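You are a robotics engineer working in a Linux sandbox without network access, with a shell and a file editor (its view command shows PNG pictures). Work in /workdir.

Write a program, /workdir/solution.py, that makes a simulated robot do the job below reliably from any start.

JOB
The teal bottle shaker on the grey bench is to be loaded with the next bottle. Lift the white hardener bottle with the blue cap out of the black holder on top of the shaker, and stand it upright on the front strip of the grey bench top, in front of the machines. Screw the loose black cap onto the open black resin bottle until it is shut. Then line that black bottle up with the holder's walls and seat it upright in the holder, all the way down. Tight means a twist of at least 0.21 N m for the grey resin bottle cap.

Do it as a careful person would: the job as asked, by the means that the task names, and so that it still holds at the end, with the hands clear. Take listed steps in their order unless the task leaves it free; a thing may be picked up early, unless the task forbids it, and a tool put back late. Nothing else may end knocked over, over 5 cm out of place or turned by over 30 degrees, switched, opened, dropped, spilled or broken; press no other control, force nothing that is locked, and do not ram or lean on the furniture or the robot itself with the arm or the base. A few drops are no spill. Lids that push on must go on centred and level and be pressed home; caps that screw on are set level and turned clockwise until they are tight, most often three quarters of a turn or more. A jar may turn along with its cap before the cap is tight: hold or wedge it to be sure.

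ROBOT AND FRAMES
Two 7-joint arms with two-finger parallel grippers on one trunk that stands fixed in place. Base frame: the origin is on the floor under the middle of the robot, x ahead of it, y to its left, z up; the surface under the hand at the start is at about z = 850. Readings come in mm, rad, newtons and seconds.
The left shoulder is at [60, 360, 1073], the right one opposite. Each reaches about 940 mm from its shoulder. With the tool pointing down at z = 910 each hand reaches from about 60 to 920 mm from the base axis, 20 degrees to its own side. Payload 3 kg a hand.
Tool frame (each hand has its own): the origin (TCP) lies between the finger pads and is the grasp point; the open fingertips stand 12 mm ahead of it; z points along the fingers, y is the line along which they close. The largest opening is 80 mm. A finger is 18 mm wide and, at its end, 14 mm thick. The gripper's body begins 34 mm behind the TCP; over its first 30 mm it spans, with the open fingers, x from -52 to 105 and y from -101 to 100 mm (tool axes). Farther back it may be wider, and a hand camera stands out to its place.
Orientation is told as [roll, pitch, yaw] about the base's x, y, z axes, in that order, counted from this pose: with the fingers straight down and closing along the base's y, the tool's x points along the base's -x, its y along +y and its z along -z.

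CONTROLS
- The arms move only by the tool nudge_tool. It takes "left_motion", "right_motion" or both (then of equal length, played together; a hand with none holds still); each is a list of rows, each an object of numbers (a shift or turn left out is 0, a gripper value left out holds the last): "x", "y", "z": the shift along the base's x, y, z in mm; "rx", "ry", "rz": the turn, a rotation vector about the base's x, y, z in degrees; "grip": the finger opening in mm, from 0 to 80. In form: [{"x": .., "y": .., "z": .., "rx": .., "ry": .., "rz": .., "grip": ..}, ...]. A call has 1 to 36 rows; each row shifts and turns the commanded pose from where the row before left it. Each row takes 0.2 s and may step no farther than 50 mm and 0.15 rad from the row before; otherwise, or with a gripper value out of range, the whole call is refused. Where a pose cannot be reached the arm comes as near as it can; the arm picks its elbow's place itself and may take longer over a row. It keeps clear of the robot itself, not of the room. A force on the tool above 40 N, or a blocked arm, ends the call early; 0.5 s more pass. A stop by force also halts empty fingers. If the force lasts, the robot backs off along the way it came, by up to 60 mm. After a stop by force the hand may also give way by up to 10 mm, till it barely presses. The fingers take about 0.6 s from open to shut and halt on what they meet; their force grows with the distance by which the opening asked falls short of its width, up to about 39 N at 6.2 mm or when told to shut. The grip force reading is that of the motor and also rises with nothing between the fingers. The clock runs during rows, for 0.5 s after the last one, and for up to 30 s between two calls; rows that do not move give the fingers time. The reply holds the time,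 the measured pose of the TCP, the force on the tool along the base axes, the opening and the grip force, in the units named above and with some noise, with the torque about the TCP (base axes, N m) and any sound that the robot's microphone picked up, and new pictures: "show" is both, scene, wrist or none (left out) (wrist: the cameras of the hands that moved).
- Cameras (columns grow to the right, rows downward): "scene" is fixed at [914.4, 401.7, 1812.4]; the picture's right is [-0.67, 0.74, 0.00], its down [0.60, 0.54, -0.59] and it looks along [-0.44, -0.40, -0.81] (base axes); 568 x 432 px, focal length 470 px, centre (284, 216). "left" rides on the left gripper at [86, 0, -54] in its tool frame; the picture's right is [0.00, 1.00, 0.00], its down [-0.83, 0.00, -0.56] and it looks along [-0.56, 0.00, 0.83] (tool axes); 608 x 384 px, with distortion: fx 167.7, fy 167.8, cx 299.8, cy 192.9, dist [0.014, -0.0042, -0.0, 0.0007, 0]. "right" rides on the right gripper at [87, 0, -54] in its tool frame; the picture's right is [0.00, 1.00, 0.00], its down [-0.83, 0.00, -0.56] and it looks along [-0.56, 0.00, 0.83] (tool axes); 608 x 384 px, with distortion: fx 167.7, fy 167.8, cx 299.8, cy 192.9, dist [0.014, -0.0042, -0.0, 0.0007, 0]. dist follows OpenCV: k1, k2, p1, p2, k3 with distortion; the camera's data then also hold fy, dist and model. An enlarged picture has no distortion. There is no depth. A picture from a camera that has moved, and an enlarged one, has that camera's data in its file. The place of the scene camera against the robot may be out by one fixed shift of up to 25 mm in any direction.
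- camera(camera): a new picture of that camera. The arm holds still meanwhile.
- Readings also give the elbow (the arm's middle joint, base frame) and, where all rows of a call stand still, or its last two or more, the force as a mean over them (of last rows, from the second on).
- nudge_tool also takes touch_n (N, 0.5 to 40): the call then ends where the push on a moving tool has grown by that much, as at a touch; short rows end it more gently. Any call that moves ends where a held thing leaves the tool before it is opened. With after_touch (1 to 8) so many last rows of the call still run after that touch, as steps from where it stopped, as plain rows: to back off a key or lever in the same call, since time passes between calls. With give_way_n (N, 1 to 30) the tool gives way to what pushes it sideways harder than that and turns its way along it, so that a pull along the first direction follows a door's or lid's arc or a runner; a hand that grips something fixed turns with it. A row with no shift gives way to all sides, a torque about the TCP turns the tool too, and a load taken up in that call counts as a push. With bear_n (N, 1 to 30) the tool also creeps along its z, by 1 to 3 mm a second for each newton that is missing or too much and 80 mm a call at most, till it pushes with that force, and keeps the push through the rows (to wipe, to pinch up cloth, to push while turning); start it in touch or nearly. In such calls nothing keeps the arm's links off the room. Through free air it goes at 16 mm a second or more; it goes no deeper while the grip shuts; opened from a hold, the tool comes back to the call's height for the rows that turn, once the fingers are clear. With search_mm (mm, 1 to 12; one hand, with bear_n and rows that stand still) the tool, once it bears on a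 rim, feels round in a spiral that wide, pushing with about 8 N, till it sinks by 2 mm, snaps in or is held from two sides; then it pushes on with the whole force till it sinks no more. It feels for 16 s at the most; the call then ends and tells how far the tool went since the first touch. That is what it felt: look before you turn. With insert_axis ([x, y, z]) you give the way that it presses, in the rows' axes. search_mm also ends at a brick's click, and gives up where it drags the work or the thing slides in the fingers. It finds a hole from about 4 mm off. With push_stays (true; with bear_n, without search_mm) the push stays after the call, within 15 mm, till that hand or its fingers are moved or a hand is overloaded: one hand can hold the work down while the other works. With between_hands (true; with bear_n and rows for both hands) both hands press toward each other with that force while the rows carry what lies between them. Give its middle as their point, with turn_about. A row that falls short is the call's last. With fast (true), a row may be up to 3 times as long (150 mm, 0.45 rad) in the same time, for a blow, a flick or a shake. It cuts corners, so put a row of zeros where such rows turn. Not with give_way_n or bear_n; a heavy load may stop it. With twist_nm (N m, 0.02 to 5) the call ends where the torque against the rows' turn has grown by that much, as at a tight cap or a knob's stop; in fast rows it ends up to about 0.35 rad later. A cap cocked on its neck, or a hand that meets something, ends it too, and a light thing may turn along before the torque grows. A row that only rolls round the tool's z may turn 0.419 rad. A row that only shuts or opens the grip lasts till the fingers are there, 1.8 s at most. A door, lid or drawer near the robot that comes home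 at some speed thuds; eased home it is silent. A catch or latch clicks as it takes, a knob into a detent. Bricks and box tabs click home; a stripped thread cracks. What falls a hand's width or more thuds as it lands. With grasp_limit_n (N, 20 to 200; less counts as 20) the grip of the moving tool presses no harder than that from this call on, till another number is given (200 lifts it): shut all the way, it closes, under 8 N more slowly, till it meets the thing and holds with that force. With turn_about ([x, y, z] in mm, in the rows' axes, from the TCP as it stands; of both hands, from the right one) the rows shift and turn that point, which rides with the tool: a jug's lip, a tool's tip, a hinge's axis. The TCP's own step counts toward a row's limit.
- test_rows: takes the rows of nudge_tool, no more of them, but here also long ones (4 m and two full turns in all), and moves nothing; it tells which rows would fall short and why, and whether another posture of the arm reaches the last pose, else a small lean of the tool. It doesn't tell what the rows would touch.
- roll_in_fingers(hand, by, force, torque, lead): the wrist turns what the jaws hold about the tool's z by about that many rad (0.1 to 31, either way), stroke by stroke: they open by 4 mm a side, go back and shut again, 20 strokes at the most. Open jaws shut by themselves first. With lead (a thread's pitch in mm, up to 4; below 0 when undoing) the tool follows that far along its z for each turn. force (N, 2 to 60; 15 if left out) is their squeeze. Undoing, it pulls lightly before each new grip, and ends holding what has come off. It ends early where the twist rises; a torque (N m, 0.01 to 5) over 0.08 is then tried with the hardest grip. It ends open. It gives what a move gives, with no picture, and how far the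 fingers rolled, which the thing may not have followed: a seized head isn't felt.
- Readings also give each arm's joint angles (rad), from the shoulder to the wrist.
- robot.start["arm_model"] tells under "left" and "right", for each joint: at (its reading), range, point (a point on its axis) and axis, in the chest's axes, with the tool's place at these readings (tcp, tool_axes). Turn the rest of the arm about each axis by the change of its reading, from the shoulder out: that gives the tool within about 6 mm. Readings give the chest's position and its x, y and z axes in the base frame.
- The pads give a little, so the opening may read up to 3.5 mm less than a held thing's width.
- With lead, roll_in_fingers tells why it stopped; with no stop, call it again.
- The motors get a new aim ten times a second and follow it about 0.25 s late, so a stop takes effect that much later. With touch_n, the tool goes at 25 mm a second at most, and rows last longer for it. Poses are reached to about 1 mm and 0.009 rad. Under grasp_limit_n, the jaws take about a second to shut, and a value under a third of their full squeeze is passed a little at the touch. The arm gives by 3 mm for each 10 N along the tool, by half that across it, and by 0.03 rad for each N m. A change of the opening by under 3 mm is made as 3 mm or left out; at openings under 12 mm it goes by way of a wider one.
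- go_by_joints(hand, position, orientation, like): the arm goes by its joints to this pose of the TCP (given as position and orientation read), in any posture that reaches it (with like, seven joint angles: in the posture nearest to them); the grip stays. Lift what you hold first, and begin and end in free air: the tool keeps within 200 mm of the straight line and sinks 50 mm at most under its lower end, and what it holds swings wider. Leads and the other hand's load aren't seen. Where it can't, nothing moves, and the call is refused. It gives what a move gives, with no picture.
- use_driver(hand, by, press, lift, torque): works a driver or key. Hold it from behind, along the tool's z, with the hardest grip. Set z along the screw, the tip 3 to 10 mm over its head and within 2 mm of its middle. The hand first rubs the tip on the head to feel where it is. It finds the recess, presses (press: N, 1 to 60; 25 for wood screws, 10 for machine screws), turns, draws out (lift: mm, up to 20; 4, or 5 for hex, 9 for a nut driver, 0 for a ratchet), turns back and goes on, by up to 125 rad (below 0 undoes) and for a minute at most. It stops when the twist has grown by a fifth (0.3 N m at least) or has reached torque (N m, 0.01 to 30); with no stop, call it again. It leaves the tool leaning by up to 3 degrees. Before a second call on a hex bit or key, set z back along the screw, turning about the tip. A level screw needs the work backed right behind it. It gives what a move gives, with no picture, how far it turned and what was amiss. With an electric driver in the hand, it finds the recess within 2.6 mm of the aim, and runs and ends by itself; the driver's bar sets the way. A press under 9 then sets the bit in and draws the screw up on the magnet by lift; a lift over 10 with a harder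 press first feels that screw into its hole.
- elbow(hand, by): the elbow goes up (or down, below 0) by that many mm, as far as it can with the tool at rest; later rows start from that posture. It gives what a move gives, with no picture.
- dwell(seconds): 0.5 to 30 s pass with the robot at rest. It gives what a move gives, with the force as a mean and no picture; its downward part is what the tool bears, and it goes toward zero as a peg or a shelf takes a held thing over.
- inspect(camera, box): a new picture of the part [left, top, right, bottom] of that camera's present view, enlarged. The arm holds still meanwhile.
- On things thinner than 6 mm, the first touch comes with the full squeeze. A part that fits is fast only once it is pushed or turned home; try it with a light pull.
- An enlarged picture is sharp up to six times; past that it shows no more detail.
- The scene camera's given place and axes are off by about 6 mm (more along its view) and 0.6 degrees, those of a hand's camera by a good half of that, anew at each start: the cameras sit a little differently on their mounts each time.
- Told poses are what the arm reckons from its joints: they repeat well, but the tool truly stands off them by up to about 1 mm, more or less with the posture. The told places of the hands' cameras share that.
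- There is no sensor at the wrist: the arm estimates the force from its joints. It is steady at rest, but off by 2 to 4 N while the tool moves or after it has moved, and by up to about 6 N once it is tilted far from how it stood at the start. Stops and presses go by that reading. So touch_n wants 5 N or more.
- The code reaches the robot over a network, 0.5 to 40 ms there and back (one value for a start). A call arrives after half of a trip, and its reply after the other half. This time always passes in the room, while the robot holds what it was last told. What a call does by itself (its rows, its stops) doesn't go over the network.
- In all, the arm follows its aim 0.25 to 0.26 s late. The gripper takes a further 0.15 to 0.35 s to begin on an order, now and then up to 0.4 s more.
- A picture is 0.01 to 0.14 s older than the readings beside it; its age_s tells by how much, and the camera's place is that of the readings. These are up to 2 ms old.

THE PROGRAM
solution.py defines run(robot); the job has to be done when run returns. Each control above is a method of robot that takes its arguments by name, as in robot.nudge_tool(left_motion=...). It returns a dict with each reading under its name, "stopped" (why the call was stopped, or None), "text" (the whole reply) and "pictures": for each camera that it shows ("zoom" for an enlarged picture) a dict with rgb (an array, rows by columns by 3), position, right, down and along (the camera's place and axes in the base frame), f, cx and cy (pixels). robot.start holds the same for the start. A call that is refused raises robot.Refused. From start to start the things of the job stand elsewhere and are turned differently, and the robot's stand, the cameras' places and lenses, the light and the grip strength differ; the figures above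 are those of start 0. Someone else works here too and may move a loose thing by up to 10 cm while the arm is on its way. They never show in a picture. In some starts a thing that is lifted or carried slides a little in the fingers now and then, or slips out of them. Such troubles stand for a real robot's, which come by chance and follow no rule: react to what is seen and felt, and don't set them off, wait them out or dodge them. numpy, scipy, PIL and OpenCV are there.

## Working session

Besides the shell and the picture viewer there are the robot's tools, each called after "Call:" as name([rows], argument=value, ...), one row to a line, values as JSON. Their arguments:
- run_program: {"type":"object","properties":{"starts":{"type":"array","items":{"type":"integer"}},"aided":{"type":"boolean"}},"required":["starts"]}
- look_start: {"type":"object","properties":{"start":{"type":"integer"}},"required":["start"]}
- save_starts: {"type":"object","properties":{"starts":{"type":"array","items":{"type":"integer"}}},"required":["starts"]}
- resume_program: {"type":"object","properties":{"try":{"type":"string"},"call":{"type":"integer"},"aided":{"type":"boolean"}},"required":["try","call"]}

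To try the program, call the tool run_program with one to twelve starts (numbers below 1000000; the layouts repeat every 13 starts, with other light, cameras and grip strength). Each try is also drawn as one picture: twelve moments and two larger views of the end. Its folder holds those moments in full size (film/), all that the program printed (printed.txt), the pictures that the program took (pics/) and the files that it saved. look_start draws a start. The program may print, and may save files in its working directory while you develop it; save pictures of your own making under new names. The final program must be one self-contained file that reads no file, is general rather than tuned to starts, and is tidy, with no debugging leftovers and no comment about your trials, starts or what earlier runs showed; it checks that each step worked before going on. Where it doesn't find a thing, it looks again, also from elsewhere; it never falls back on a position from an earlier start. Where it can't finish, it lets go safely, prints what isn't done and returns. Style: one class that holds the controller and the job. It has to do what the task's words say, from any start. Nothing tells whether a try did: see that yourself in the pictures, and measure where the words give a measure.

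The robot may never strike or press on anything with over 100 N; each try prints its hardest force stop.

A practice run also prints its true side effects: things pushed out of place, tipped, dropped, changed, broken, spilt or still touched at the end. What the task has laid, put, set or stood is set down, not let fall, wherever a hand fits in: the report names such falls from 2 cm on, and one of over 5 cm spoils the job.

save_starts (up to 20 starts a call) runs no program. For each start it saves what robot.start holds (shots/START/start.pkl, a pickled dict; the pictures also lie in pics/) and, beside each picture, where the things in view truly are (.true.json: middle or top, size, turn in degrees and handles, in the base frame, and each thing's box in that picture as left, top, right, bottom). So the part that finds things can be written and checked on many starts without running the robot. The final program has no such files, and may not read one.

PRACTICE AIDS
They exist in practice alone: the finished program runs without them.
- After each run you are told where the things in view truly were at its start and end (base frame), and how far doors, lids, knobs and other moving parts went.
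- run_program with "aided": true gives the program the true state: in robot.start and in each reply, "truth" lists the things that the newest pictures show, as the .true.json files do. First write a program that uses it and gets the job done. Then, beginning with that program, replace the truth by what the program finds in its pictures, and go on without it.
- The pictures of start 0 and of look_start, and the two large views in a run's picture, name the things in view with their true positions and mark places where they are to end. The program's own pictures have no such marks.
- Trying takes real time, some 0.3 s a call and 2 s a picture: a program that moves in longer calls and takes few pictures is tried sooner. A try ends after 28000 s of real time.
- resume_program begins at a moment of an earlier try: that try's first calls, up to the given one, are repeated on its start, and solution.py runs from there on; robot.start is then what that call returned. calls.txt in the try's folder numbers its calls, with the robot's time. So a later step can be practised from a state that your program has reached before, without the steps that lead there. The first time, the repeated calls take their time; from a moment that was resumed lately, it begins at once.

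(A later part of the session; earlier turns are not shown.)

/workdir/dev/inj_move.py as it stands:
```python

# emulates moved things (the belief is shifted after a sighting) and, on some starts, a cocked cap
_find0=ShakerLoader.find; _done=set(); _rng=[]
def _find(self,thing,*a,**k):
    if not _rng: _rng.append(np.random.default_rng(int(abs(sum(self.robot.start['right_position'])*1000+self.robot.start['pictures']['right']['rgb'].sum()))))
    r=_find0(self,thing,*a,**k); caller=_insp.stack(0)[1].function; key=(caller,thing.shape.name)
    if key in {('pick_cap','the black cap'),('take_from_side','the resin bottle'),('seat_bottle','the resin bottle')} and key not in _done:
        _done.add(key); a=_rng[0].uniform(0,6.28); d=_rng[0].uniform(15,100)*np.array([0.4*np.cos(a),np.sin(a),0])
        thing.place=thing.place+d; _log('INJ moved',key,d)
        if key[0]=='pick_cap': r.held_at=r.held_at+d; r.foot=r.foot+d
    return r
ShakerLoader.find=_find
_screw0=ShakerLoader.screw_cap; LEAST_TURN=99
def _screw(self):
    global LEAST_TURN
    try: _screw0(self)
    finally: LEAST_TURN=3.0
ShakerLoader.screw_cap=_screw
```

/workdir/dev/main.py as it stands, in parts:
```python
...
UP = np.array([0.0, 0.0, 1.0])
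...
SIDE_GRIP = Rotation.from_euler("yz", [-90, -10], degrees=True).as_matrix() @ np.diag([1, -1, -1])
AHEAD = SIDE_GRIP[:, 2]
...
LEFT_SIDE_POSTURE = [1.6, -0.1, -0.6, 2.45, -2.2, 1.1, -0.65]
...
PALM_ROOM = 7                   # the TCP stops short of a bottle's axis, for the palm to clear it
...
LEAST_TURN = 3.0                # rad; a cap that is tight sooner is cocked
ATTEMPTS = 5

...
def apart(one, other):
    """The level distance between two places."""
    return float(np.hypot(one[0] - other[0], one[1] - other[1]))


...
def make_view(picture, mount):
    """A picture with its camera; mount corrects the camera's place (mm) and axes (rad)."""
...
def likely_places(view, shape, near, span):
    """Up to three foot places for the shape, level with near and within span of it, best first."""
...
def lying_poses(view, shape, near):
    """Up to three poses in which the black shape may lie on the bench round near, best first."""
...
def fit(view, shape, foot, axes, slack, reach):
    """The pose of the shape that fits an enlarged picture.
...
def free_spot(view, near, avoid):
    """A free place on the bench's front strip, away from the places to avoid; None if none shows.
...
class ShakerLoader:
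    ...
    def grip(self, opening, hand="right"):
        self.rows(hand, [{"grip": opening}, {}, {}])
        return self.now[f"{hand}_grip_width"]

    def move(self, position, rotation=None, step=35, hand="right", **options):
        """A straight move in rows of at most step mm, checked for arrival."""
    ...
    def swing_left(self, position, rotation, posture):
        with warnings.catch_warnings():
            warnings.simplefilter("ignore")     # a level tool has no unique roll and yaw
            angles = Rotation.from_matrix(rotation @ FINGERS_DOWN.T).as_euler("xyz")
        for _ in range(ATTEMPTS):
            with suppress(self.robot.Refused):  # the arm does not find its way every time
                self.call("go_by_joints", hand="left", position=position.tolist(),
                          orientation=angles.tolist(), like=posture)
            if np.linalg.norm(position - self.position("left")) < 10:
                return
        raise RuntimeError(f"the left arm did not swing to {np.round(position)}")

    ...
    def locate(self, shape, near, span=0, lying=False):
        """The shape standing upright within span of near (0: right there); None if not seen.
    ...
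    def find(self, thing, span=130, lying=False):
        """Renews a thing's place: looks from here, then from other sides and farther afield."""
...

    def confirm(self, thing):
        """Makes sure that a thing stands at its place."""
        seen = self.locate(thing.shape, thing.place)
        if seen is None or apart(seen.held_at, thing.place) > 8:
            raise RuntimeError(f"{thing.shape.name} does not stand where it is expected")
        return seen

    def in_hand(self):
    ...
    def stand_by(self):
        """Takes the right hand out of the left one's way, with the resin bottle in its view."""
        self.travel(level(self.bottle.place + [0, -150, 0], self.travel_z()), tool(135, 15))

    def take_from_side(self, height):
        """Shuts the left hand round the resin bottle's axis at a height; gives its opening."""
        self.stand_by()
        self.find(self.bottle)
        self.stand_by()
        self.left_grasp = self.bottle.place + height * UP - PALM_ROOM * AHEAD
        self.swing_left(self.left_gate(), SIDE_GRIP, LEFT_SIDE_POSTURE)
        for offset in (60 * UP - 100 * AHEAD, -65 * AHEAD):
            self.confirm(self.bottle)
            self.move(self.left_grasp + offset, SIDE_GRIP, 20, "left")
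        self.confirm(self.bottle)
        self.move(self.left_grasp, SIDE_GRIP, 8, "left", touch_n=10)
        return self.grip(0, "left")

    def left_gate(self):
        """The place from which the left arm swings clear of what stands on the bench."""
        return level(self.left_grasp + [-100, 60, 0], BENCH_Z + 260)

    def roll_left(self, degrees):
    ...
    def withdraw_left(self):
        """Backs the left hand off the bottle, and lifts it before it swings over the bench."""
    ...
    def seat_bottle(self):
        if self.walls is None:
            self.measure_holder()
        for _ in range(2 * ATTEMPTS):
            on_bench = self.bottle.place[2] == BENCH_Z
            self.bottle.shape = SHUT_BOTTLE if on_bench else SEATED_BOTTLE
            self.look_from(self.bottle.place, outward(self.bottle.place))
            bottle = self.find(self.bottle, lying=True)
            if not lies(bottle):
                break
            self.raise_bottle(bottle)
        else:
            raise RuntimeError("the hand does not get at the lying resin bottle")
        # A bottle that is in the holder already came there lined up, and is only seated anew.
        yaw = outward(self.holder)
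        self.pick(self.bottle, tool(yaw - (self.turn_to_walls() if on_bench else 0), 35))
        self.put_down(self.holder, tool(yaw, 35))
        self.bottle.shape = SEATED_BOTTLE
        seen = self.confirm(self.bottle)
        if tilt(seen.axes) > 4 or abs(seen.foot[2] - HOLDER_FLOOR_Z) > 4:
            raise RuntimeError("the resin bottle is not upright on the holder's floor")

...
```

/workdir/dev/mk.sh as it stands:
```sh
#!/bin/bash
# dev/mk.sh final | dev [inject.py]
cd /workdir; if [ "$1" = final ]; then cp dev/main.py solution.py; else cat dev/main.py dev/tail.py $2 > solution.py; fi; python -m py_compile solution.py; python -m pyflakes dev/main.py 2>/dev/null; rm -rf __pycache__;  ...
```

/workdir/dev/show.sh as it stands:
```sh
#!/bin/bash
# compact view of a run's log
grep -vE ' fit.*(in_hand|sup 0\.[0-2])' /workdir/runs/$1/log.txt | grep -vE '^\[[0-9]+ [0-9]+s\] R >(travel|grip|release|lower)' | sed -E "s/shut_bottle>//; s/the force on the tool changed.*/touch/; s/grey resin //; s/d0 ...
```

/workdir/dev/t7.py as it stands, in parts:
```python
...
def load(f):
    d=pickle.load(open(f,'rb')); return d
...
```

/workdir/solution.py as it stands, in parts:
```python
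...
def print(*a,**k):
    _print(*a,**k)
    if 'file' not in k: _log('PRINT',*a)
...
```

```bash
cd /workdir && dev/show.sh 037_start432 170 | grep -vE 'survey|locate (resin|hardener)' | head -40; echo; dev/show.sh 037_start430 210 | grep -E 'roll|screw_cap|confirm>locate resin'; grep -h 'take_from_side>confirm' runs/037_*/log.txt | grep -o 'sup [0-9.]*' | tr '\n' ' '
```

```text
[32 27s] mount [-1.4  3.7 -3.1] [-0.15, -0.12, 0.26] worst 0.32 [4, 4]
[40 36s] spot [509.2 236.3 850. ] [510.0, 360.0, 850.0]
[59 68s] nudge_tool unload_hardener>put_down>lower_onto>lower_to_touch [510.2 238.1 988. ] w 38.8 ['stopped in row 32 (right hand): touch
[68 78s] fit16 pick_cap>find>locate black cap [ 500.1 -249.8  850.8] tilt 0.3 sup 1.00 err [0.  0.1 0.8] ttilt 0
[68 78s] INJ moved ('pick_cap', 'the black cap') [ 17.4 -32.7   0. ]
[78 98s] PRINT Could not screw the cap onto the resin bottle: the black cap does not stand where it is expected
[83 103s] fit19 pick_cap>find>locate black cap [ 500.4 -249.7  850.6] tilt 0.4 sup 0.98 err [0.3 0.3 0.6] ttilt 0
[91 120s] fit21 pick_cap>pick>confirm>locate black cap [ 500.4 -250.   851.2] tilt 0.1 sup 0.99 err [ 0.3 -0.   1.2] ttilt 0
[96 129s] SLID bottle cap [ -26.5   30.5 -195.7    0. ] was [ 0.1 -0.8 -6.8  0. ] tcp [ 514.5 -261.5 1055.7]
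[96 129s] nudge_tool take_from_side>stand_by>travel [ 514.5 -261.5 1055.7] w 0.0 ['heard: thud', 'stopped in row 8 (right hand): the held thing left the tool; the command
[96 129s] PRINT Could not screw the cap onto the resin bottle: the black cap slipped out of the fingers
[103 139s] fit22 pick_cap>find>locate black cap [ 488.8 -231.1  850.4] tilt 0.3 sup 1.00 err [ 0.7 -0.2  0.4] ttilt 0
[111 156s] fit24 pick_cap>pick>confirm>locate black cap [ 488.9 -231.5  851. ] tilt 0.1 sup 1.00 err [ 0.8 -0.5  1. ] ttilt 0
[119 167s] INJ moved ('take_from_side', 'the resin bottle') [ -0.7 -32.9   0. ]
[124 173s] PRINT Could not screw the cap onto the resin bottle: the resin bottle does not stand where it is expected
[129 181s] SLID bottle cap [  15.9   -7.3 -194.7    0. ] was [-0.5  0.8 -5.7  0. ] tcp [ 492.1 -239.7 1054.7]
[129 181s] nudge_tool clear_hands>lower_onto>travel [ 492.1 -239.7 1054.7] w 0.0 ['heard: thud', 'stopped in row 8 (right hand): the held thing left the tool; the command
[129 181s] PRINT Could not screw the cap onto the resin bottle: the black cap slipped out of the fingers
[136 190s] fit27 pick_cap>find>locate black cap [ 507.6 -246.5  851.2] tilt 0.4 sup 0.95 err [-0.4  0.3  1.2] ttilt 180
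[144 206s] fit29 pick_cap>pick>confirm>locate black cap [ 508.3 -245.   848.2] tilt 1.1 sup 0.81 err [ 0.5  2.2 -1.8] ttilt 180
[154 226s] nudge_tool put_down>lower_onto>lower_to_touch [ 517.8 -110.7 1035.2] w 38.5 ['stopped in row 31 (right hand): touch
[174 249s] NOW bottle cap [ 518. -116. 1053.] was [ 517. -116. 1028.] tilt 180
[175 250s] NOW bottle cap [ 503. -114. 1057.] was [ 518. -116. 1053.] tilt 180
[177 255s] NOW bottle cap [ 518. -115. 1049.] was [ 503. -114. 1060.] tilt 1
[178 256s] NOW bottle cap [ 517. -116. 1037.] was [ 518. -115. 1049.] tilt 0
[179 258s] NOW bottle cap [ 517. -116. 1028.] was [ 517. -116. 1037.] tilt 0
[179 258s] nudge_tool turn_cap_over>lower_to_touch [ 518.2 -266.1 1184.4] w 80.0 ['stopped in row 6 (left hand): touch
[203 318s] roll_in_fingers screw_cap [ 517.3 -115.9 1016.8] w 60.8 ['fingers rolled: 4.625', 'strokes: 4', 'stopped: the twist at the wrist rose to the torque asked for']
[204 342s] roll_in_fingers screw_cap [ 517.5 -115.5 1025.2] w 38.5 ['fingers rolled: -5.76', 'strokes: 3', 'stopped: it has come off its thread and is still held']
[205 343s] nudge_tool screw_cap>lower_to_touch [ 517.7 -115.5 1019.9] w 38.5 ['stopped in row 5 (right hand): touch
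[205 343s] PRINT Could not screw the cap onto the resin bottle: the cap was cocked on the neck
[211 354s] NOW bottle [ 517. -121.  934.] was [ 518. -116.  934.] tilt 0
[215 363s] PRINT Not done: screw the cap onto the resin bottle; seat the resin bottle in the holder; see that the hardener still stands on the strip

[139 195s] fit58 take_from_side>confirm>locate resin bottle [ 631.4 -104.3  849.1] tilt 0.2 sup 0.57 err [ 0.7 -0.7 -0.9] ttilt 0
[142 198s] fit59 take_from_side>confirm>locate resin bottle [ 631.7 -104.6  849.3] tilt 0.2 sup 0.59 err [ 0.9 -1.  -0.7] ttilt 0
[145 199s] fit60 take_from_side>confirm>locate resin bottle [ 634.  -107.   849.7] tilt 0.7 sup 0.58 err [ 1.  -2.6 -0.3] ttilt 0
[162 262s] roll_in_fingers screw_cap [ 631.5 -105.8 1015.3] w 60.6 ['fingers rolled: 4.381', 'strokes: 4', 'stopped: the twist at the wrist rose to the torque asked for']
[163 284s] roll_in_fingers screw_cap [ 631.1 -106.4 1023.3] w 39.6 ['fingers rolled: -5.934', 'strokes: 3', 'stopped: it has come off its thread and is still held']
[164 285s] nudge_tool screw_cap>lower_to_touch [ 631.2 -106.2 1018.1] w 39.6 ['stopped in row 5 (right hand): touch
[181 310s] fit64 take_from_side>confirm>locate resin bottle [ 634.4 -109.4  851.9] tilt 2.0 sup 0.67 err [0.4 0.1 1.8] ttilt 0
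[184 313s] fit65 take_from_side>confirm>locate resin bottle [ 634.3 -109.4  851.8] tilt 2.0 sup 0.67 err [0.3 0.3 1.7] ttilt 0
[187 315s] fit66 take_from_side>confirm>locate resin bottle [ 634.4 -109.3  851.8] tilt 2.0 sup 0.61 err [0.3 0.4 1.7] ttilt 0
[193 352s] roll_in_fingers screw_cap [ 631.4 -105.1 1016.3] w 59.9 ['fingers rolled: 4.363', 'strokes: 4', 'stopped: the twist at the wrist rose to the torque asked for']
[195 354s] nudge_tool screw_cap [ 631.5 -105.3 1016.3] w 38.9 ['stopped in row 3 (right hand): the torque grew by the amount asked; the commanded pose is now the measured one']
[225 391s] fit71 seat_bottle>turn_to_walls>confirm>locate resin bottle [ 632.3 -105.2  850.1] tilt 0.5 sup 0.91 err [-0.8 -0.8  0.1] ttilt 0
[231 402s] fit72 seat_bottle>pick>confirm>locate resin bottle [ 632.  -105.1  849.2] tilt 0.2 sup 0.77 err [ 0.5 -0.1 -0.8] ttilt 0
[246 426s] fit74 seat_bottle>confirm>locate resin bottle [ 840.5 -191.7  945.4] tilt 0.2 sup 0.96 err [-1.  -0.8 -0.6] ttilt 0
sup 0.11 sup 0.57 sup 0.59 sup 0.58 sup 0.67 sup 0.67 sup 0.61 sup 0.20 sup 0.60 sup 0.60 sup 0.59 sup 0.63 sup 0.61 sup 0.59 sup 0.10 sup 0.61 sup 0.60 sup 0.61 sup 0.64 sup 0.64 sup 0.61 sup 0.25 sup 0.66 sup 0.66 sup 0.59 sup 0.62 sup 0.61 sup 0.61 
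```

```bash
cd /workdir && python - <<'E'
p='/workdir/dev/main.py'; s=open(p).read()
def rep(a,b):
    global s
    assert s.count(a)==1,(s.count(a),a)
    s=s.replace(a,b)
rep("ATTEMPTS = 5","ATTEMPTS = 8")
rep("range(2 * ATTEMPTS)","range(ATTEMPTS)")
rep('''    def confirm(self, thing):
        """Makes sure that a thing stands at its place."""
        seen = self.locate(thing.shape, thing.place)
        if seen is None or apart(seen.held_at, thing.place) > 8:
            raise RuntimeError(f"{thing.shape.name} does not stand where it is expected")
        return seen
''','''    def stands(self, thing):
        """The thing as seen, if it stands at its place; else None."""
        seen = self.locate(thing.shape, thing.place)
        return seen if seen and apart(seen.held_at, thing.place) < 8 else None

    def confirm(self, thing):
        seen = self.stands(thing)
        if seen is None:
            raise RuntimeError(f"{thing.shape.name} does not stand where it is expected")
        return seen
''')
a=s.index('    def take_from_side'); b=s.index('    def left_gate')
s=s[:a]+'''    def take_from_side(self, height):
        """Shuts the left hand round the resin bottle's axis at a height; gives its opening."""
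        for _ in range(ATTEMPTS):
            self.stand_by()
            self.find(self.bottle)
            self.stand_by()
            self.left_grasp = self.bottle.place + height * UP - PALM_ROOM * AHEAD
            self.swing_left(self.left_gate(), SIDE_GRIP, LEFT_SIDE_POSTURE)
            for offset in (60 * UP - 100 * AHEAD, -65 * AHEAD, 0):
                if not self.stands(self.bottle):
                    break
                self.move(self.left_grasp + offset, SIDE_GRIP, 8, "left", touch_n=10)
            else:
                return self.grip(0, "left")
            self.withdraw_left()
        raise RuntimeError("the resin bottle does not stay in its place")

'''+s[b:]
open(p,'w').write(s)
E
dev/mk.sh dev dev/inj_move.py
```

```text
1097 solution.py
```

Call:
run_program(starts=[432,434,435], aided=true)

```text
start 432: the program ran to its end; ended at 430 s after 254 calls; force stops 0; side effects: none; picture: runs/038_start432/film.png
truly, at the start (base frame, mm): hardener bottle middle [740.0, -190.0, 1020.0], turned 90.0 degrees; resin bench front edge top [510.0, 360.0, 850.0], turned -90.0 degrees; grey resin bottle middle [517.0, -115.0, 934.0], turned 100.0 degrees; ultrasonic cleaner lid middle [754.0, 130.0, 1005.0], turned to -0.0 degrees (shut 0.0, open 95.0); ultrasonic cleaner clean button middle [674.0, 155.0, 898.0], slid to -0.0 (shut 0.0, open 3.0); ultrasonic cleaner power switch middle [674.0, 200.0, 902.0], turned to -7.0 degrees (shut -7.0, open 7.0); hardener bottle cap middle [740.0, -190.0, 1087.0], turned 90.0 degrees; sooty hot end middle [520.0, 150.0, 873.0], turned -90.0 degrees; sooty hot end middle [520.0, 80.0, 873.0], turned -90.0 degrees; grey resin bottle cap middle [500.0, -250.0, 860.0], turned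 90.0 degrees; stirring stick middle [646.0, -460.0, 920.0], turned 90.0 degrees; curing chamber door middle [662.0, 466.0, 1044.0], turned to 0.0 degrees (shut 0.0, open 110.0); bottle shaker mix button middle [645.0, -175.0, 898.0], slid to -0.0 (shut 0.0, open 3.0); mixing cup middle [520.0, -530.0, 893.0], turned -110.0 degrees; bottle shaker holder middle [740.0, -190.0, 960.0], slid to -0.0 (shut -8.0, open 8.0); bottle shaker plug middle [690.0, -345.0, 882.0], turned 90.0 degrees
truly, at the end (base frame, mm): hardener bottle middle [511.0, 240.0, 924.0], turned 129.0 degrees; resin bench front edge top [510.0, 360.0, 850.0], turned -90.0 degrees; grey resin bottle middle [740.0, -190.0, 1030.0], turned 89.0 degrees; hardener bottle cap middle [511.0, 240.0, 991.0], turned 129.0 degrees; sooty hot end middle [520.0, 150.0, 873.0], turned -90.0 degrees; ultrasonic cleaner lid middle [754.0, 130.0, 1005.0], turned to -0.0 degrees (shut 0.0, open 95.0); sooty hot end middle [520.0, 80.0, 873.0], turned -90.0 degrees; ultrasonic cleaner power switch middle [674.0, 200.0, 902.0], turned to -7.0 degrees (shut -7.0, open 7.0); ultrasonic cleaner clean button middle [674.0, 155.0, 898.0], slid to -0.0 (shut 0.0, open 3.0); curing chamber door middle [662.0, 466.0, 1044.0], turned to 0.0 degrees (shut 0.0, open 110.0); washed resin rabbit middle [514.0, 510.0, 882.0], turned -90.0 degrees; washed resin castle middle [510.0, 410.0, 882.0], turned -90.0 degrees
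truly, parts that move: ultrasonic cleaner lid turns from 0 (shut) to 95 (open) degrees: -0 at the start, -0 to -0 on the way, -0 at the end; ultrasonic cleaner clean button slides from 0 (shut) to 3 (open) mm: -0 at the start, -0 to -0 on the way, -0 at the end; ultrasonic cleaner power switch turns from -7 (shut) to 7 (open) degrees: -7 at the start, -7 to -7 on the way, -7 at the end; curing chamber door turns from 0 (shut) to 110 (open) degrees: 0 at the start, 0 to 0 on the way, 0 at the end; bottle shaker mix button slides from 0 (shut) to 3 (open) mm: -0 at the start, -0 to -0 on the way, -0 at the end; bottle shaker holder slides from -8 (shut) to 8 (open) mm: -0 at the start, -0 to -0 on the way, 0 at the end; bottle shaker power switch turns from -7 (shut) to 7 (open) degrees: -7 at the start, -7 to -7 on the way, -7 at the end; vacuum pot power switch turns from -7 (shut) to 7 (open) degrees: -7 at the start, -7 to -7 on the way, -7 at the end
Could not screw the cap onto the resin bottle: the black cap does not stand where it is expected
Could not screw the cap onto the resin bottle: the cap was cocked on the neck
Could not seat the resin bottle in the holder: the resin bottle does not stand where it is expected
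Could not seat the resin bottle in the holder: the resin bottle slipped out of the fingers
The shaker is loaded.

start 434: the program ran to its end; ended at 397 s after 231 calls; force stops 0; side effects: none; picture: runs/038_start434/film.png
truly, at the start (base frame, mm): hardener bottle middle [792.0, -234.0, 1020.0], turned -165.0 degrees; resin bench front edge top [560.0, 310.0, 850.0], turned -90.0 degrees; grey resin bottle middle [554.0, -168.0, 934.0], turned 165.0 degrees; bottle shaker holder well top [790.0, -240.0, 946.0], turned -90.0 degrees; ultrasonic cleaner lid middle [804.0, 80.0, 1005.0], turned to -0.0 degrees (shut 0.0, open 95.0); hardener bottle cap middle [792.0, -234.0, 1087.0], turned -165.0 degrees; ultrasonic cleaner clean button middle [724.0, 105.0, 898.0], slid to -0.0 (shut 0.0, open 3.0); ultrasonic cleaner power switch middle [724.0, 150.0, 902.0], turned to -7.0 degrees (shut -7.0, open 7.0); sooty hot end middle [570.0, 100.0, 873.0], turned -90.0 degrees; sooty hot end middle [570.0, 30.0, 873.0], turned -90.0 degrees; grey resin bottle cap middle [550.0, -300.0, 860.0], turned 90.0 degrees; stirring stick middle [696.0, -510.0, 920.0], turned 90.0 degrees; bottle shaker mix button middle [695.0, -225.0, 898.0], slid to -0.0 (shut 0.0, open 3.0); curing chamber door middle [712.0, 416.0, 1044.0], turned to 0.0 degrees (shut 0.0, open 110.0); bottle shaker holder middle [790.0, -240.0, 960.0], slid to -0.0 (shut -8.0, open 8.0); bottle shaker power switch middle [695.0, -185.0, 902.0], turned to -7.0 degrees (shut -7.0, open 7.0)
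truly, at the end (base frame, mm): hardener bottle middle [562.0, 188.0, 924.0], turned -127.0 degrees; resin bench front edge top [560.0, 310.0, 850.0], turned -90.0 degrees; grey resin bottle middle [789.0, -241.0, 1030.0], turned -178.0 degrees; hardener bottle cap middle [562.0, 188.0, 991.0], turned -127.0 degrees; sooty hot end middle [570.0, 100.0, 873.0], turned -90.0 degrees; ultrasonic cleaner lid middle [804.0, 80.0, 1005.0], turned to -0.0 degrees (shut 0.0, open 95.0); sooty hot end middle [570.0, 30.0, 873.0], turned -90.0 degrees; ultrasonic cleaner power switch middle [724.0, 150.0, 902.0], turned to -7.0 degrees (shut -7.0, open 7.0); ultrasonic cleaner clean button middle [724.0, 105.0, 898.0], slid to -0.0 (shut 0.0, open 3.0); curing chamber door middle [712.0, 416.0, 1044.0], turned to 0.0 degrees (shut 0.0, open 110.0); washed resin castle middle [560.0, 360.0, 882.0], turned -90.0 degrees
truly, parts that move: ultrasonic cleaner lid turns from 0 (shut) to 95 (open) degrees: -0 at the start, -0 to -0 on the way, -0 at the end; ultrasonic cleaner clean button slides from 0 (shut) to 3 (open) mm: -0 at the start, -0 to -0 on the way, -0 at the end; ultrasonic cleaner power switch turns from -7 (shut) to 7 (open) degrees: -7 at the start, -7 to -7 on the way, -7 at the end; bottle shaker mix button slides from 0 (shut) to 3 (open) mm: -0 at the start, -0 to -0 on the way, -0 at the end; curing chamber door turns from 0 (shut) to 110 (open) degrees: 0 at the start, 0 to 0 on the way, 0 at the end; bottle shaker holder slides from -8 (shut) to 8 (open) mm: -0 at the start, -0 to -0 on the way, -0 at the end; bottle shaker power switch turns from -7 (shut) to 7 (open) degrees: -7 at the start, -7 to -7 on the way, -7 at the end; curing chamber cure button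 slides from 0 (shut) to 3 (open) mm: -0 at the start, -0 to -0 on the way, -0 at the end
Could not screw the cap onto the resin bottle: the black cap does not stand where it is expected
Could not screw the cap onto the resin bottle: the cap was cocked on the neck
Could not seat the resin bottle in the holder: the resin bottle does not stand where it is expected
The shaker is loaded.

start 435: the program ran to its end; ended at 392 s after 227 calls; force stops 0; side effects: none; picture: runs/038_start435/film.png
truly, at the start (base frame, mm): hardener bottle middle [840.0, -190.0, 1020.0], turned 90.0 degrees; resin bench front edge top [610.0, 360.0, 850.0], turned -90.0 degrees; grey resin bottle middle [640.0, -98.0, 934.0], turned 62.0 degrees; hardener bottle cap middle [840.0, -190.0, 1087.0], turned 90.0 degrees; grey resin bottle cap middle [600.0, -250.0, 860.0], turned 90.0 degrees; bottle shaker mix button middle [745.0, -175.0, 898.0], slid to -0.0 (shut 0.0, open 3.0); bottle shaker holder middle [840.0, -190.0, 960.0], slid to -0.0 (shut -8.0, open 8.0); stirring stick middle [746.0, -460.0, 920.0], turned 90.0 degrees; bottle shaker power switch middle [745.0, -135.0, 902.0], turned to -7.0 degrees (shut -7.0, open 7.0); bottle shaker plug middle [790.0, -345.0, 882.0], turned 90.0 degrees; stirrer pot middle [730.0, -460.0, 890.0], turned 90.0 degrees; sooty hot end middle [620.0, 150.0, 873.0], turned -90.0 degrees; mixing cup middle [620.0, -530.0, 893.0], turned -110.0 degrees; ultrasonic cleaner lid middle [854.0, 130.0, 1005.0], turned to -0.0 degrees (shut 0.0, open 95.0); bottle shaker middle [840.0, -190.0, 892.0], turned -90.0 degrees; sooty hot end middle [620.0, 80.0, 873.0], turned -90.0 degrees
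truly, at the end (base frame, mm): hardener bottle middle [611.0, 238.0, 924.0], turned 125.0 degrees; resin bench front edge top [610.0, 360.0, 850.0], turned -90.0 degrees; grey resin bottle middle [839.0, -190.0, 1030.0], turned 91.0 degrees; bottle shaker holder well top [840.0, -190.0, 946.0], turned -90.0 degrees; hardener bottle cap middle [611.0, 238.0, 991.0], turned 125.0 degrees; sooty hot end middle [620.0, 150.0, 873.0], turned -90.0 degrees; sooty hot end middle [620.0, 80.0, 873.0], turned -90.0 degrees; ultrasonic cleaner lid middle [854.0, 130.0, 1005.0], turned to -0.0 degrees (shut 0.0, open 95.0); ultrasonic cleaner clean button middle [774.0, 155.0, 898.0], slid to -0.0 (shut 0.0, open 3.0); ultrasonic cleaner power switch middle [774.0, 200.0, 902.0], turned to -7.0 degrees (shut -7.0, open 7.0)
truly, parts that move: bottle shaker mix button slides from 0 (shut) to 3 (open) mm: -0 at the start, -0 to -0 on the way, -0 at the end; bottle shaker holder slides from -8 (shut) to 8 (open) mm: -0 at the start, -0 to -0 on the way, -0 at the end; bottle shaker power switch turns from -7 (shut) to 7 (open) degrees: -7 at the start, -7 to -7 on the way, -7 at the end; ultrasonic cleaner lid turns from 0 (shut) to 95 (open) degrees: -0 at the start, -0 to -0 on the way, -0 at the end; vacuum pot power switch turns from -7 (shut) to 7 (open) degrees: -7 at the start, -7 to -7 on the way, -7 at the end; ultrasonic cleaner clean button slides from 0 (shut) to 3 (open) mm: -0 at the start, -0 to -0 on the way, -0 at the end; ultrasonic cleaner power switch turns from -7 (shut) to 7 (open) degrees: -7 at the start, -7 to -7 on the way, -7 at the end; curing chamber door turns from 0 (shut) to 110 (open) degrees: 0 at the start, 0 to 0 on the way, 0 at the end
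Could not screw the cap onto the resin bottle: the black cap does not stand where it is expected
Could not screw the cap onto the resin bottle: the cap was cocked on the neck
Could not seat the resin bottle in the holder: the resin bottle does not stand where it is expected
The shaker is loaded.
```

```bash
cd /workdir; dev/show.sh 038_start432 190 | sed -n '/seat the resin bottle in the holder: the resin bottle does not/,$p' | head -30; grep -n "" dev/main.py | sed -n '655,745p'
```

```text
[188 336s] PRINT Could not seat the resin bottle in the holder: the resin bottle does not stand where it is expected
[193 340s] fit37 seat_bottle>find>locate resin bottle [ 517.3 -113.5  850.2] tilt 0.3 sup 1.00 err [-0.4  0.1  0.2] ttilt 0
[197 343s] fit38 seat_bottle>turn_to_walls>confirm>stands>locate resin bottle [ 517.9 -113.3  849.9] tilt 0.3 sup 0.96 err [ 0.2  0.3 -0.1] ttilt 0
[197 343s] label None 4.0
[202 350s] fit39 seat_bottle>turn_to_walls>confirm>stands>locate resin bottle [ 517.9 -113.5  850.2] tilt 0.2 sup 0.73 err [0.4 0.3 0.2] ttilt 0
[202 350s] label 4.110679352436563 4.0
[208 363s] fit40 seat_bottle>pick>confirm>stands>locate resin bottle [ 517.6 -112.8  849.4] tilt 0.5 sup 0.86 err [-0.5  0.5 -0.6] ttilt 0
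[212 370s] SLID bottle [ -19.8   42.5 -184.    30. ] was [  0.5   0.1 -74.2   0. ] tcp [ 515.8 -114.5 1121. ]
[212 370s] nudge_tool seat_bottle>pick>rise [ 515.8 -114.5 1121. ] w 0.0 ['stopped in row 5 (right hand): the held thing left the tool; the commanded pose is now the measured one']
[212 370s] PRINT Could not seat the resin bottle in the holder: the resin bottle slipped out of the fingers
[219 378s] fit41 seat_bottle>find>locate resin bottle [ 514.9 -108.8  850.4] tilt 0.3 sup 1.00 err [ 0.3 -0.2  0.4] ttilt 0
[223 381s] fit42 seat_bottle>turn_to_walls>confirm>stands>locate resin bottle [ 515.1 -108.7  849.8] tilt 0.3 sup 0.97 err [ 0.4 -0.1 -0.2] ttilt 0
[223 381s] label None 3.0
[228 388s] fit43 seat_bottle>turn_to_walls>confirm>stands>locate resin bottle [ 515.1 -108.8  850.4] tilt 0.2 sup 0.72 err [ 0.9 -0.2  0.4] ttilt 0
[228 388s] label 4.045478814972256 3.0
[234 400s] fit44 seat_bottle>pick>confirm>stands>locate resin bottle [ 515.3 -108.4  849.4] tilt 0.5 sup 0.89 err [ 0.2 -0.2 -0.6] ttilt 0
[245 421s] nudge_tool seat_bottle>put_down>lower_onto>lower_to_touch [ 741.  -188.9 1104.6] w 39.5 ['stopped in row 33 (right hand): touch
[249 424s] fit46 seat_bottle>confirm>stands>locate resin bottle [ 739.8 -189.4  945.8] tilt 0.2 sup 0.96 err [ 0.1  0.3 -0.2] ttilt 0
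[254 430s] fit47 unload_hardener>hardener_on_strip>find>locate hardener [512.  241.2 850.3] tilt 0.3 sup 1.00 err [0.6 0.6 0.3] ttilt 0
[254 430s] PRINT The shaker is loaded.
655:        rotation, offset = self.in_hand()
656:        self.travel(place - offset + 83 * UP, rotation)
657:        return self.lower_to_touch(100) and -6 < (self.position() + offset - place)[2] < 14
658:
659:    def put_down(self, place, rotation):
660:        if not any(self.lower_onto(place, rotation) for _ in range(2)):
661:            raise RuntimeError(f"{self.load.shape.name} does not come to rest at its place")
662:        self.load.place = place
663:        self.let_go()
664:
665:    def release(self):
666:        self.load = None
667:        self.grip(OPEN)
668:
669:    def let_go(self):
670:        self.release()
671:        self.move(self.position() - 45 * self.rotation()[:, 2], step=12)
672:
673:    def drag(self, top, shift, yaw):
674:        """Presses the shut fingertips on a thing's top, and draws them along by a level shift."""
675:        self.descend(top + 35 * UP, tool(yaw, DRAG_LEAN))
676:        self.grip(0)
677:        if self.lower_to_touch(30):
678:            stroke = [{"x": shift[0] / 12, "y": shift[1] / 12}] * 12
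679:            self.rows("right", [{"z": -3}] + stroke + [{}])
680:        self.move(self.position() + 30 * UP, step=8)
681:        self.release()
682:
683:    def draw_cap_out(self, cap, obstacles):
684:        """Drags the cap toward the open. One that stands on its edge is thereby tipped over."""
685:        if lies(cap):
686:            top = cap.foot + cap.shape.z.mean() * cap.axes[:, 2] + cap.shape.radius * UP
687:            ways = cap.axes[:, 2], -cap.axes[:, 2]
688:        else:
689:            top = cap.foot + cap.shape.z[-1] * UP
690:            ways = [turned(angle)[:, 0] for angle in range(0, 360, 30)]
691:        choices = []
692:        for shift, yaw in product(45 * np.array(ways), HAND_YAWS):
693:            gap = min(hand_gap(tip + 10 * UP, tool(yaw, DRAG_LEAN), obstacles)
694:                      for tip in (top, top + shift))
695:            room = np.linalg.norm(obstacles - (top + shift), axis=1).min()
696:            if gap > 5 and (top + shift)[0] > self.strip_x - 45:
697:                choices.append((room + min(gap, 30) / 3, shift, yaw))
698:        if not choices:
699:            raise RuntimeError("there is no room for the hand at the cap")
700:        _, shift, yaw = max(choices, key=lambda choice: choice[0])
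701:        self.drag(top, shift, yaw)
702:
703:    def raise_bottle(self, bottle):
704:        """Takes the lying resin bottle a step toward standing on the strip in front of the shaker.
705:
706:        Too near the machines, it is rolled toward the robot. Taken with the camera on the side of
707:        its foot, it is laid down again the other way round. Else it is stood up."""
708:        _, across, along = bottle.axes.T
709:        middle = bottle.foot + 72 * along
710:        self.bottle.place = level(middle, BENCH_Z)
711:        position = middle + PALM_ROOM * UP
712:        yaw = lying_grip(position, along, self.holder[0] - SHAKER.radius)
713:        if yaw is None:
714:            back = -np.sign(across[0]) * across
715:            self.drag(middle + bottle.shape.radius * UP - 8 * back, 55 * back, 0)
716:            return
717:        self.travel(level(position, TRAVEL_Z), tool(80))
718:        self.descend(position, tool(yaw))
719:        if not 64 < self.grip(0) < 76:
720:            raise RuntimeError("the fingers missed the lying resin bottle")
721:        lean = -90 if tool(yaw)[:, 0] @ along > 0 else 0
722:        spot = np.array([self.strip_x, self.holder[1], position[2] + 62])
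723:        try:
724:            self.move(position + 62 * UP, tool(yaw), step=10)
725:            for rotation in (tool(yaw), tool(80), tool(135), tool(135, lean)):
726:                self.move(spot, rotation, step=15)
727:        finally:
728:            if self.now["right_grip_width"] > 64:
729:                self.lower_to_touch(75)
730:            self.bottle.place = level(self.position(), BENCH_Z)
731:            self.let_go()
732:            self.travel(level(self.position(), TRAVEL_Z), tool(135))
733:
734:    def stand_by(self):
735:        """Takes the right hand out of the left one's way, with the resin bottle in its view."""
736:        self.travel(level(self.bottle.place + [0, -150, 0], self.travel_z()), tool(135, 15))
737:
738:    def take_from_side(self, height):
739:        """Shuts the left hand round the resin bottle's axis at a height; gives its opening."""
740:        for _ in range(ATTEMPTS):
741:            self.stand_by()
742:            self.find(self.bottle)
743:            self.stand_by()
744:            self.left_grasp = self.bottle.place + height * UP - PALM_ROOM * AHEAD
745:            self.swing_left(self.left_gate(), SIDE_GRIP, LEFT_SIDE_POSTURE)
```

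```bash
cd /workdir && python - <<'E'
p='/workdir/dev/main.py'; s=open(p).read()
a="with suppress(self.robot.Refused):  # the arm does not find its way every time"
assert a in s
s=s.replace(a,"with suppress(self.robot.Refused):  # a refused swing moves nothing: ask again")
open(p,'w').write(s)
E
python - <<'E'
# blank and noisy pictures must give "not found", never a crash or a false sighting
import sys,pickle,warnings; sys.path.insert(0,'/workdir/dev')
import numpy as np, main as M
d=pickle.load(open('/workdir/runs/031_start339/f007.pkl','rb')); rng=np.random.default_rng(0)
for name,fill in (('grey',lambda s:np.full(s,120,np.uint8)),('black',lambda s:np.zeros(s,np.uint8)),('noise',lambda s:rng.integers(0,255,s).astype(np.uint8))):
    w=dict(d['wide']); w['rgb']=fill(w['rgb'].shape); z=dict(d['pic']); z['rgb']=fill(z['rgb'].shape)
    v,zz=M.make_view(w,np.zeros(6)),M.make_view(z,np.zeros(6)); near=np.array([600.,-224,850])
    print(name,[len(M.likely_places(v,sh,near,130)) for sh in (M.BLACK_CAP,M.OPEN_BOTTLE,M.HARDENER)],[len(M.lying_poses(v,sh,near)) for sh in (M.BLACK_CAP,M.SHUT_BOTTLE)],
      [round(M.fit(zz,sh,p,M.UPRIGHT,(15,15,1.5,.02,.02,0),6).support,2) for sh in (M.BLACK_CAP,M.SHUT_BOTTLE,M.HOLDER) for p in (near,near+[0,900,0])],M.free_spot(v,near,[]))
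E
dev/mk.sh final; cp dev/main.py dev/main_v6.py; grep -n '#' solution.py | cut -c1-110; grep -nE 'open\(|pickle|truth|start[0-9]' solution.py
```

```text
grey [0, 0, 0] [0, 0] [np.float64(0.0), np.float64(0.0), np.float64(0.0), np.float64(0.0), np.float64(0.0), np.float64(0.0)] None
black [0, 0, 0] [0, 0] [np.float64(0.0), np.float64(0.0), np.float64(0.0), np.float64(0.0), np.float64(0.0), np.float64(0.0)] None
noise [0, 0, 1] [3, 3] [np.float64(0.18), np.float64(0.0), np.float64(0.11), np.float64(0.0), np.float64(0.11), np.float64(0.0)] None
1017 solution.py
27:HAND_BOXES = np.array([[[-52, -101, -250], [52, 101, -34]],     # the gripper's body, in tool axes
28:                       [[0, -40, -250], [110, 40, -34]]])       # its camera
32:ROUND_CAP = 35.5                # the least opening on a cap; the bare neck is narrower
33:PALM_ROOM = 7                   # the TCP stops short of a bottle's axis, for the palm to clear it
36:WORK_AREA = np.array([600.0, -150.0, BENCH_Z])  # the middle of the first search
38:TRAVEL_Z = BENCH_Z + 335        # a bottle that hangs from the hand clears the machines
39:CAP_TRAVEL_Z = BENCH_Z + 205    # the cap clears the bottles
41:STRIP_MIDDLE = 80               # from the bench's front edge
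42:LABEL_HALF_ANGLE = 76           # degrees
44:LEAST_TURN = 3.0                # rad; a cap that is tight sooner is cocked
48:# ---------------------------------------------------------------- shapes
92:# ---------------------------------------------------------------- geometry
163:# ---------------------------------------------------------------- pictures
224:    # Seen on the plane of its foot, the shape is a row of scaled slices.
325:    # The edge itself lies at the centre of the fall in the plain, not the logarithmic, picture.
438:# ---------------------------------------------------------------- the robot
447:        # Each loose thing has its present shape and the place where its foot last stood.
451:        self.holder = None          # the middle of its floor
452:        self.walls = None           # the bearing of its walls
453:        self.strip_x = None         # the middle of the bench's front strip
454:        self.unloaded = False       # whether the hardener has been set down there
455:        self.load = None            # the thing in the right hand
456:        self.taken_with = None      # the tool axes with which it was picked up
457:        self.vain_reaches = []      # (place, yaw) at which something blocked the hand at the cap
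458:        self.cap_turn = 0.0         # rad, since the cap was set on
459:        self.left_grasp = None      # the left hand's aim at the bottle, while it is out there
460:        self.left_parked = None     # its joint angles when parked
462:    # ---- moving
535:            warnings.simplefilter("ignore")     # a level tool has no unique roll and yaw
538:            with suppress(self.robot.Refused):  # a refused swing moves nothing: ask again
550:    # ---- seeing
619:        doubt = 4 if self.load is self.cap else 1.5     # the black cap blends with the fingers
635:    # ---- handling
652:        # How the load sits in the fingers shows best against the bare strip.
789:    # ---- the job
898:        self.cap.place = self.bottle.place      # where to look for it, should it fall
982:        # A bottle that is in the holder already came there lined up, and is only seated anew.
```

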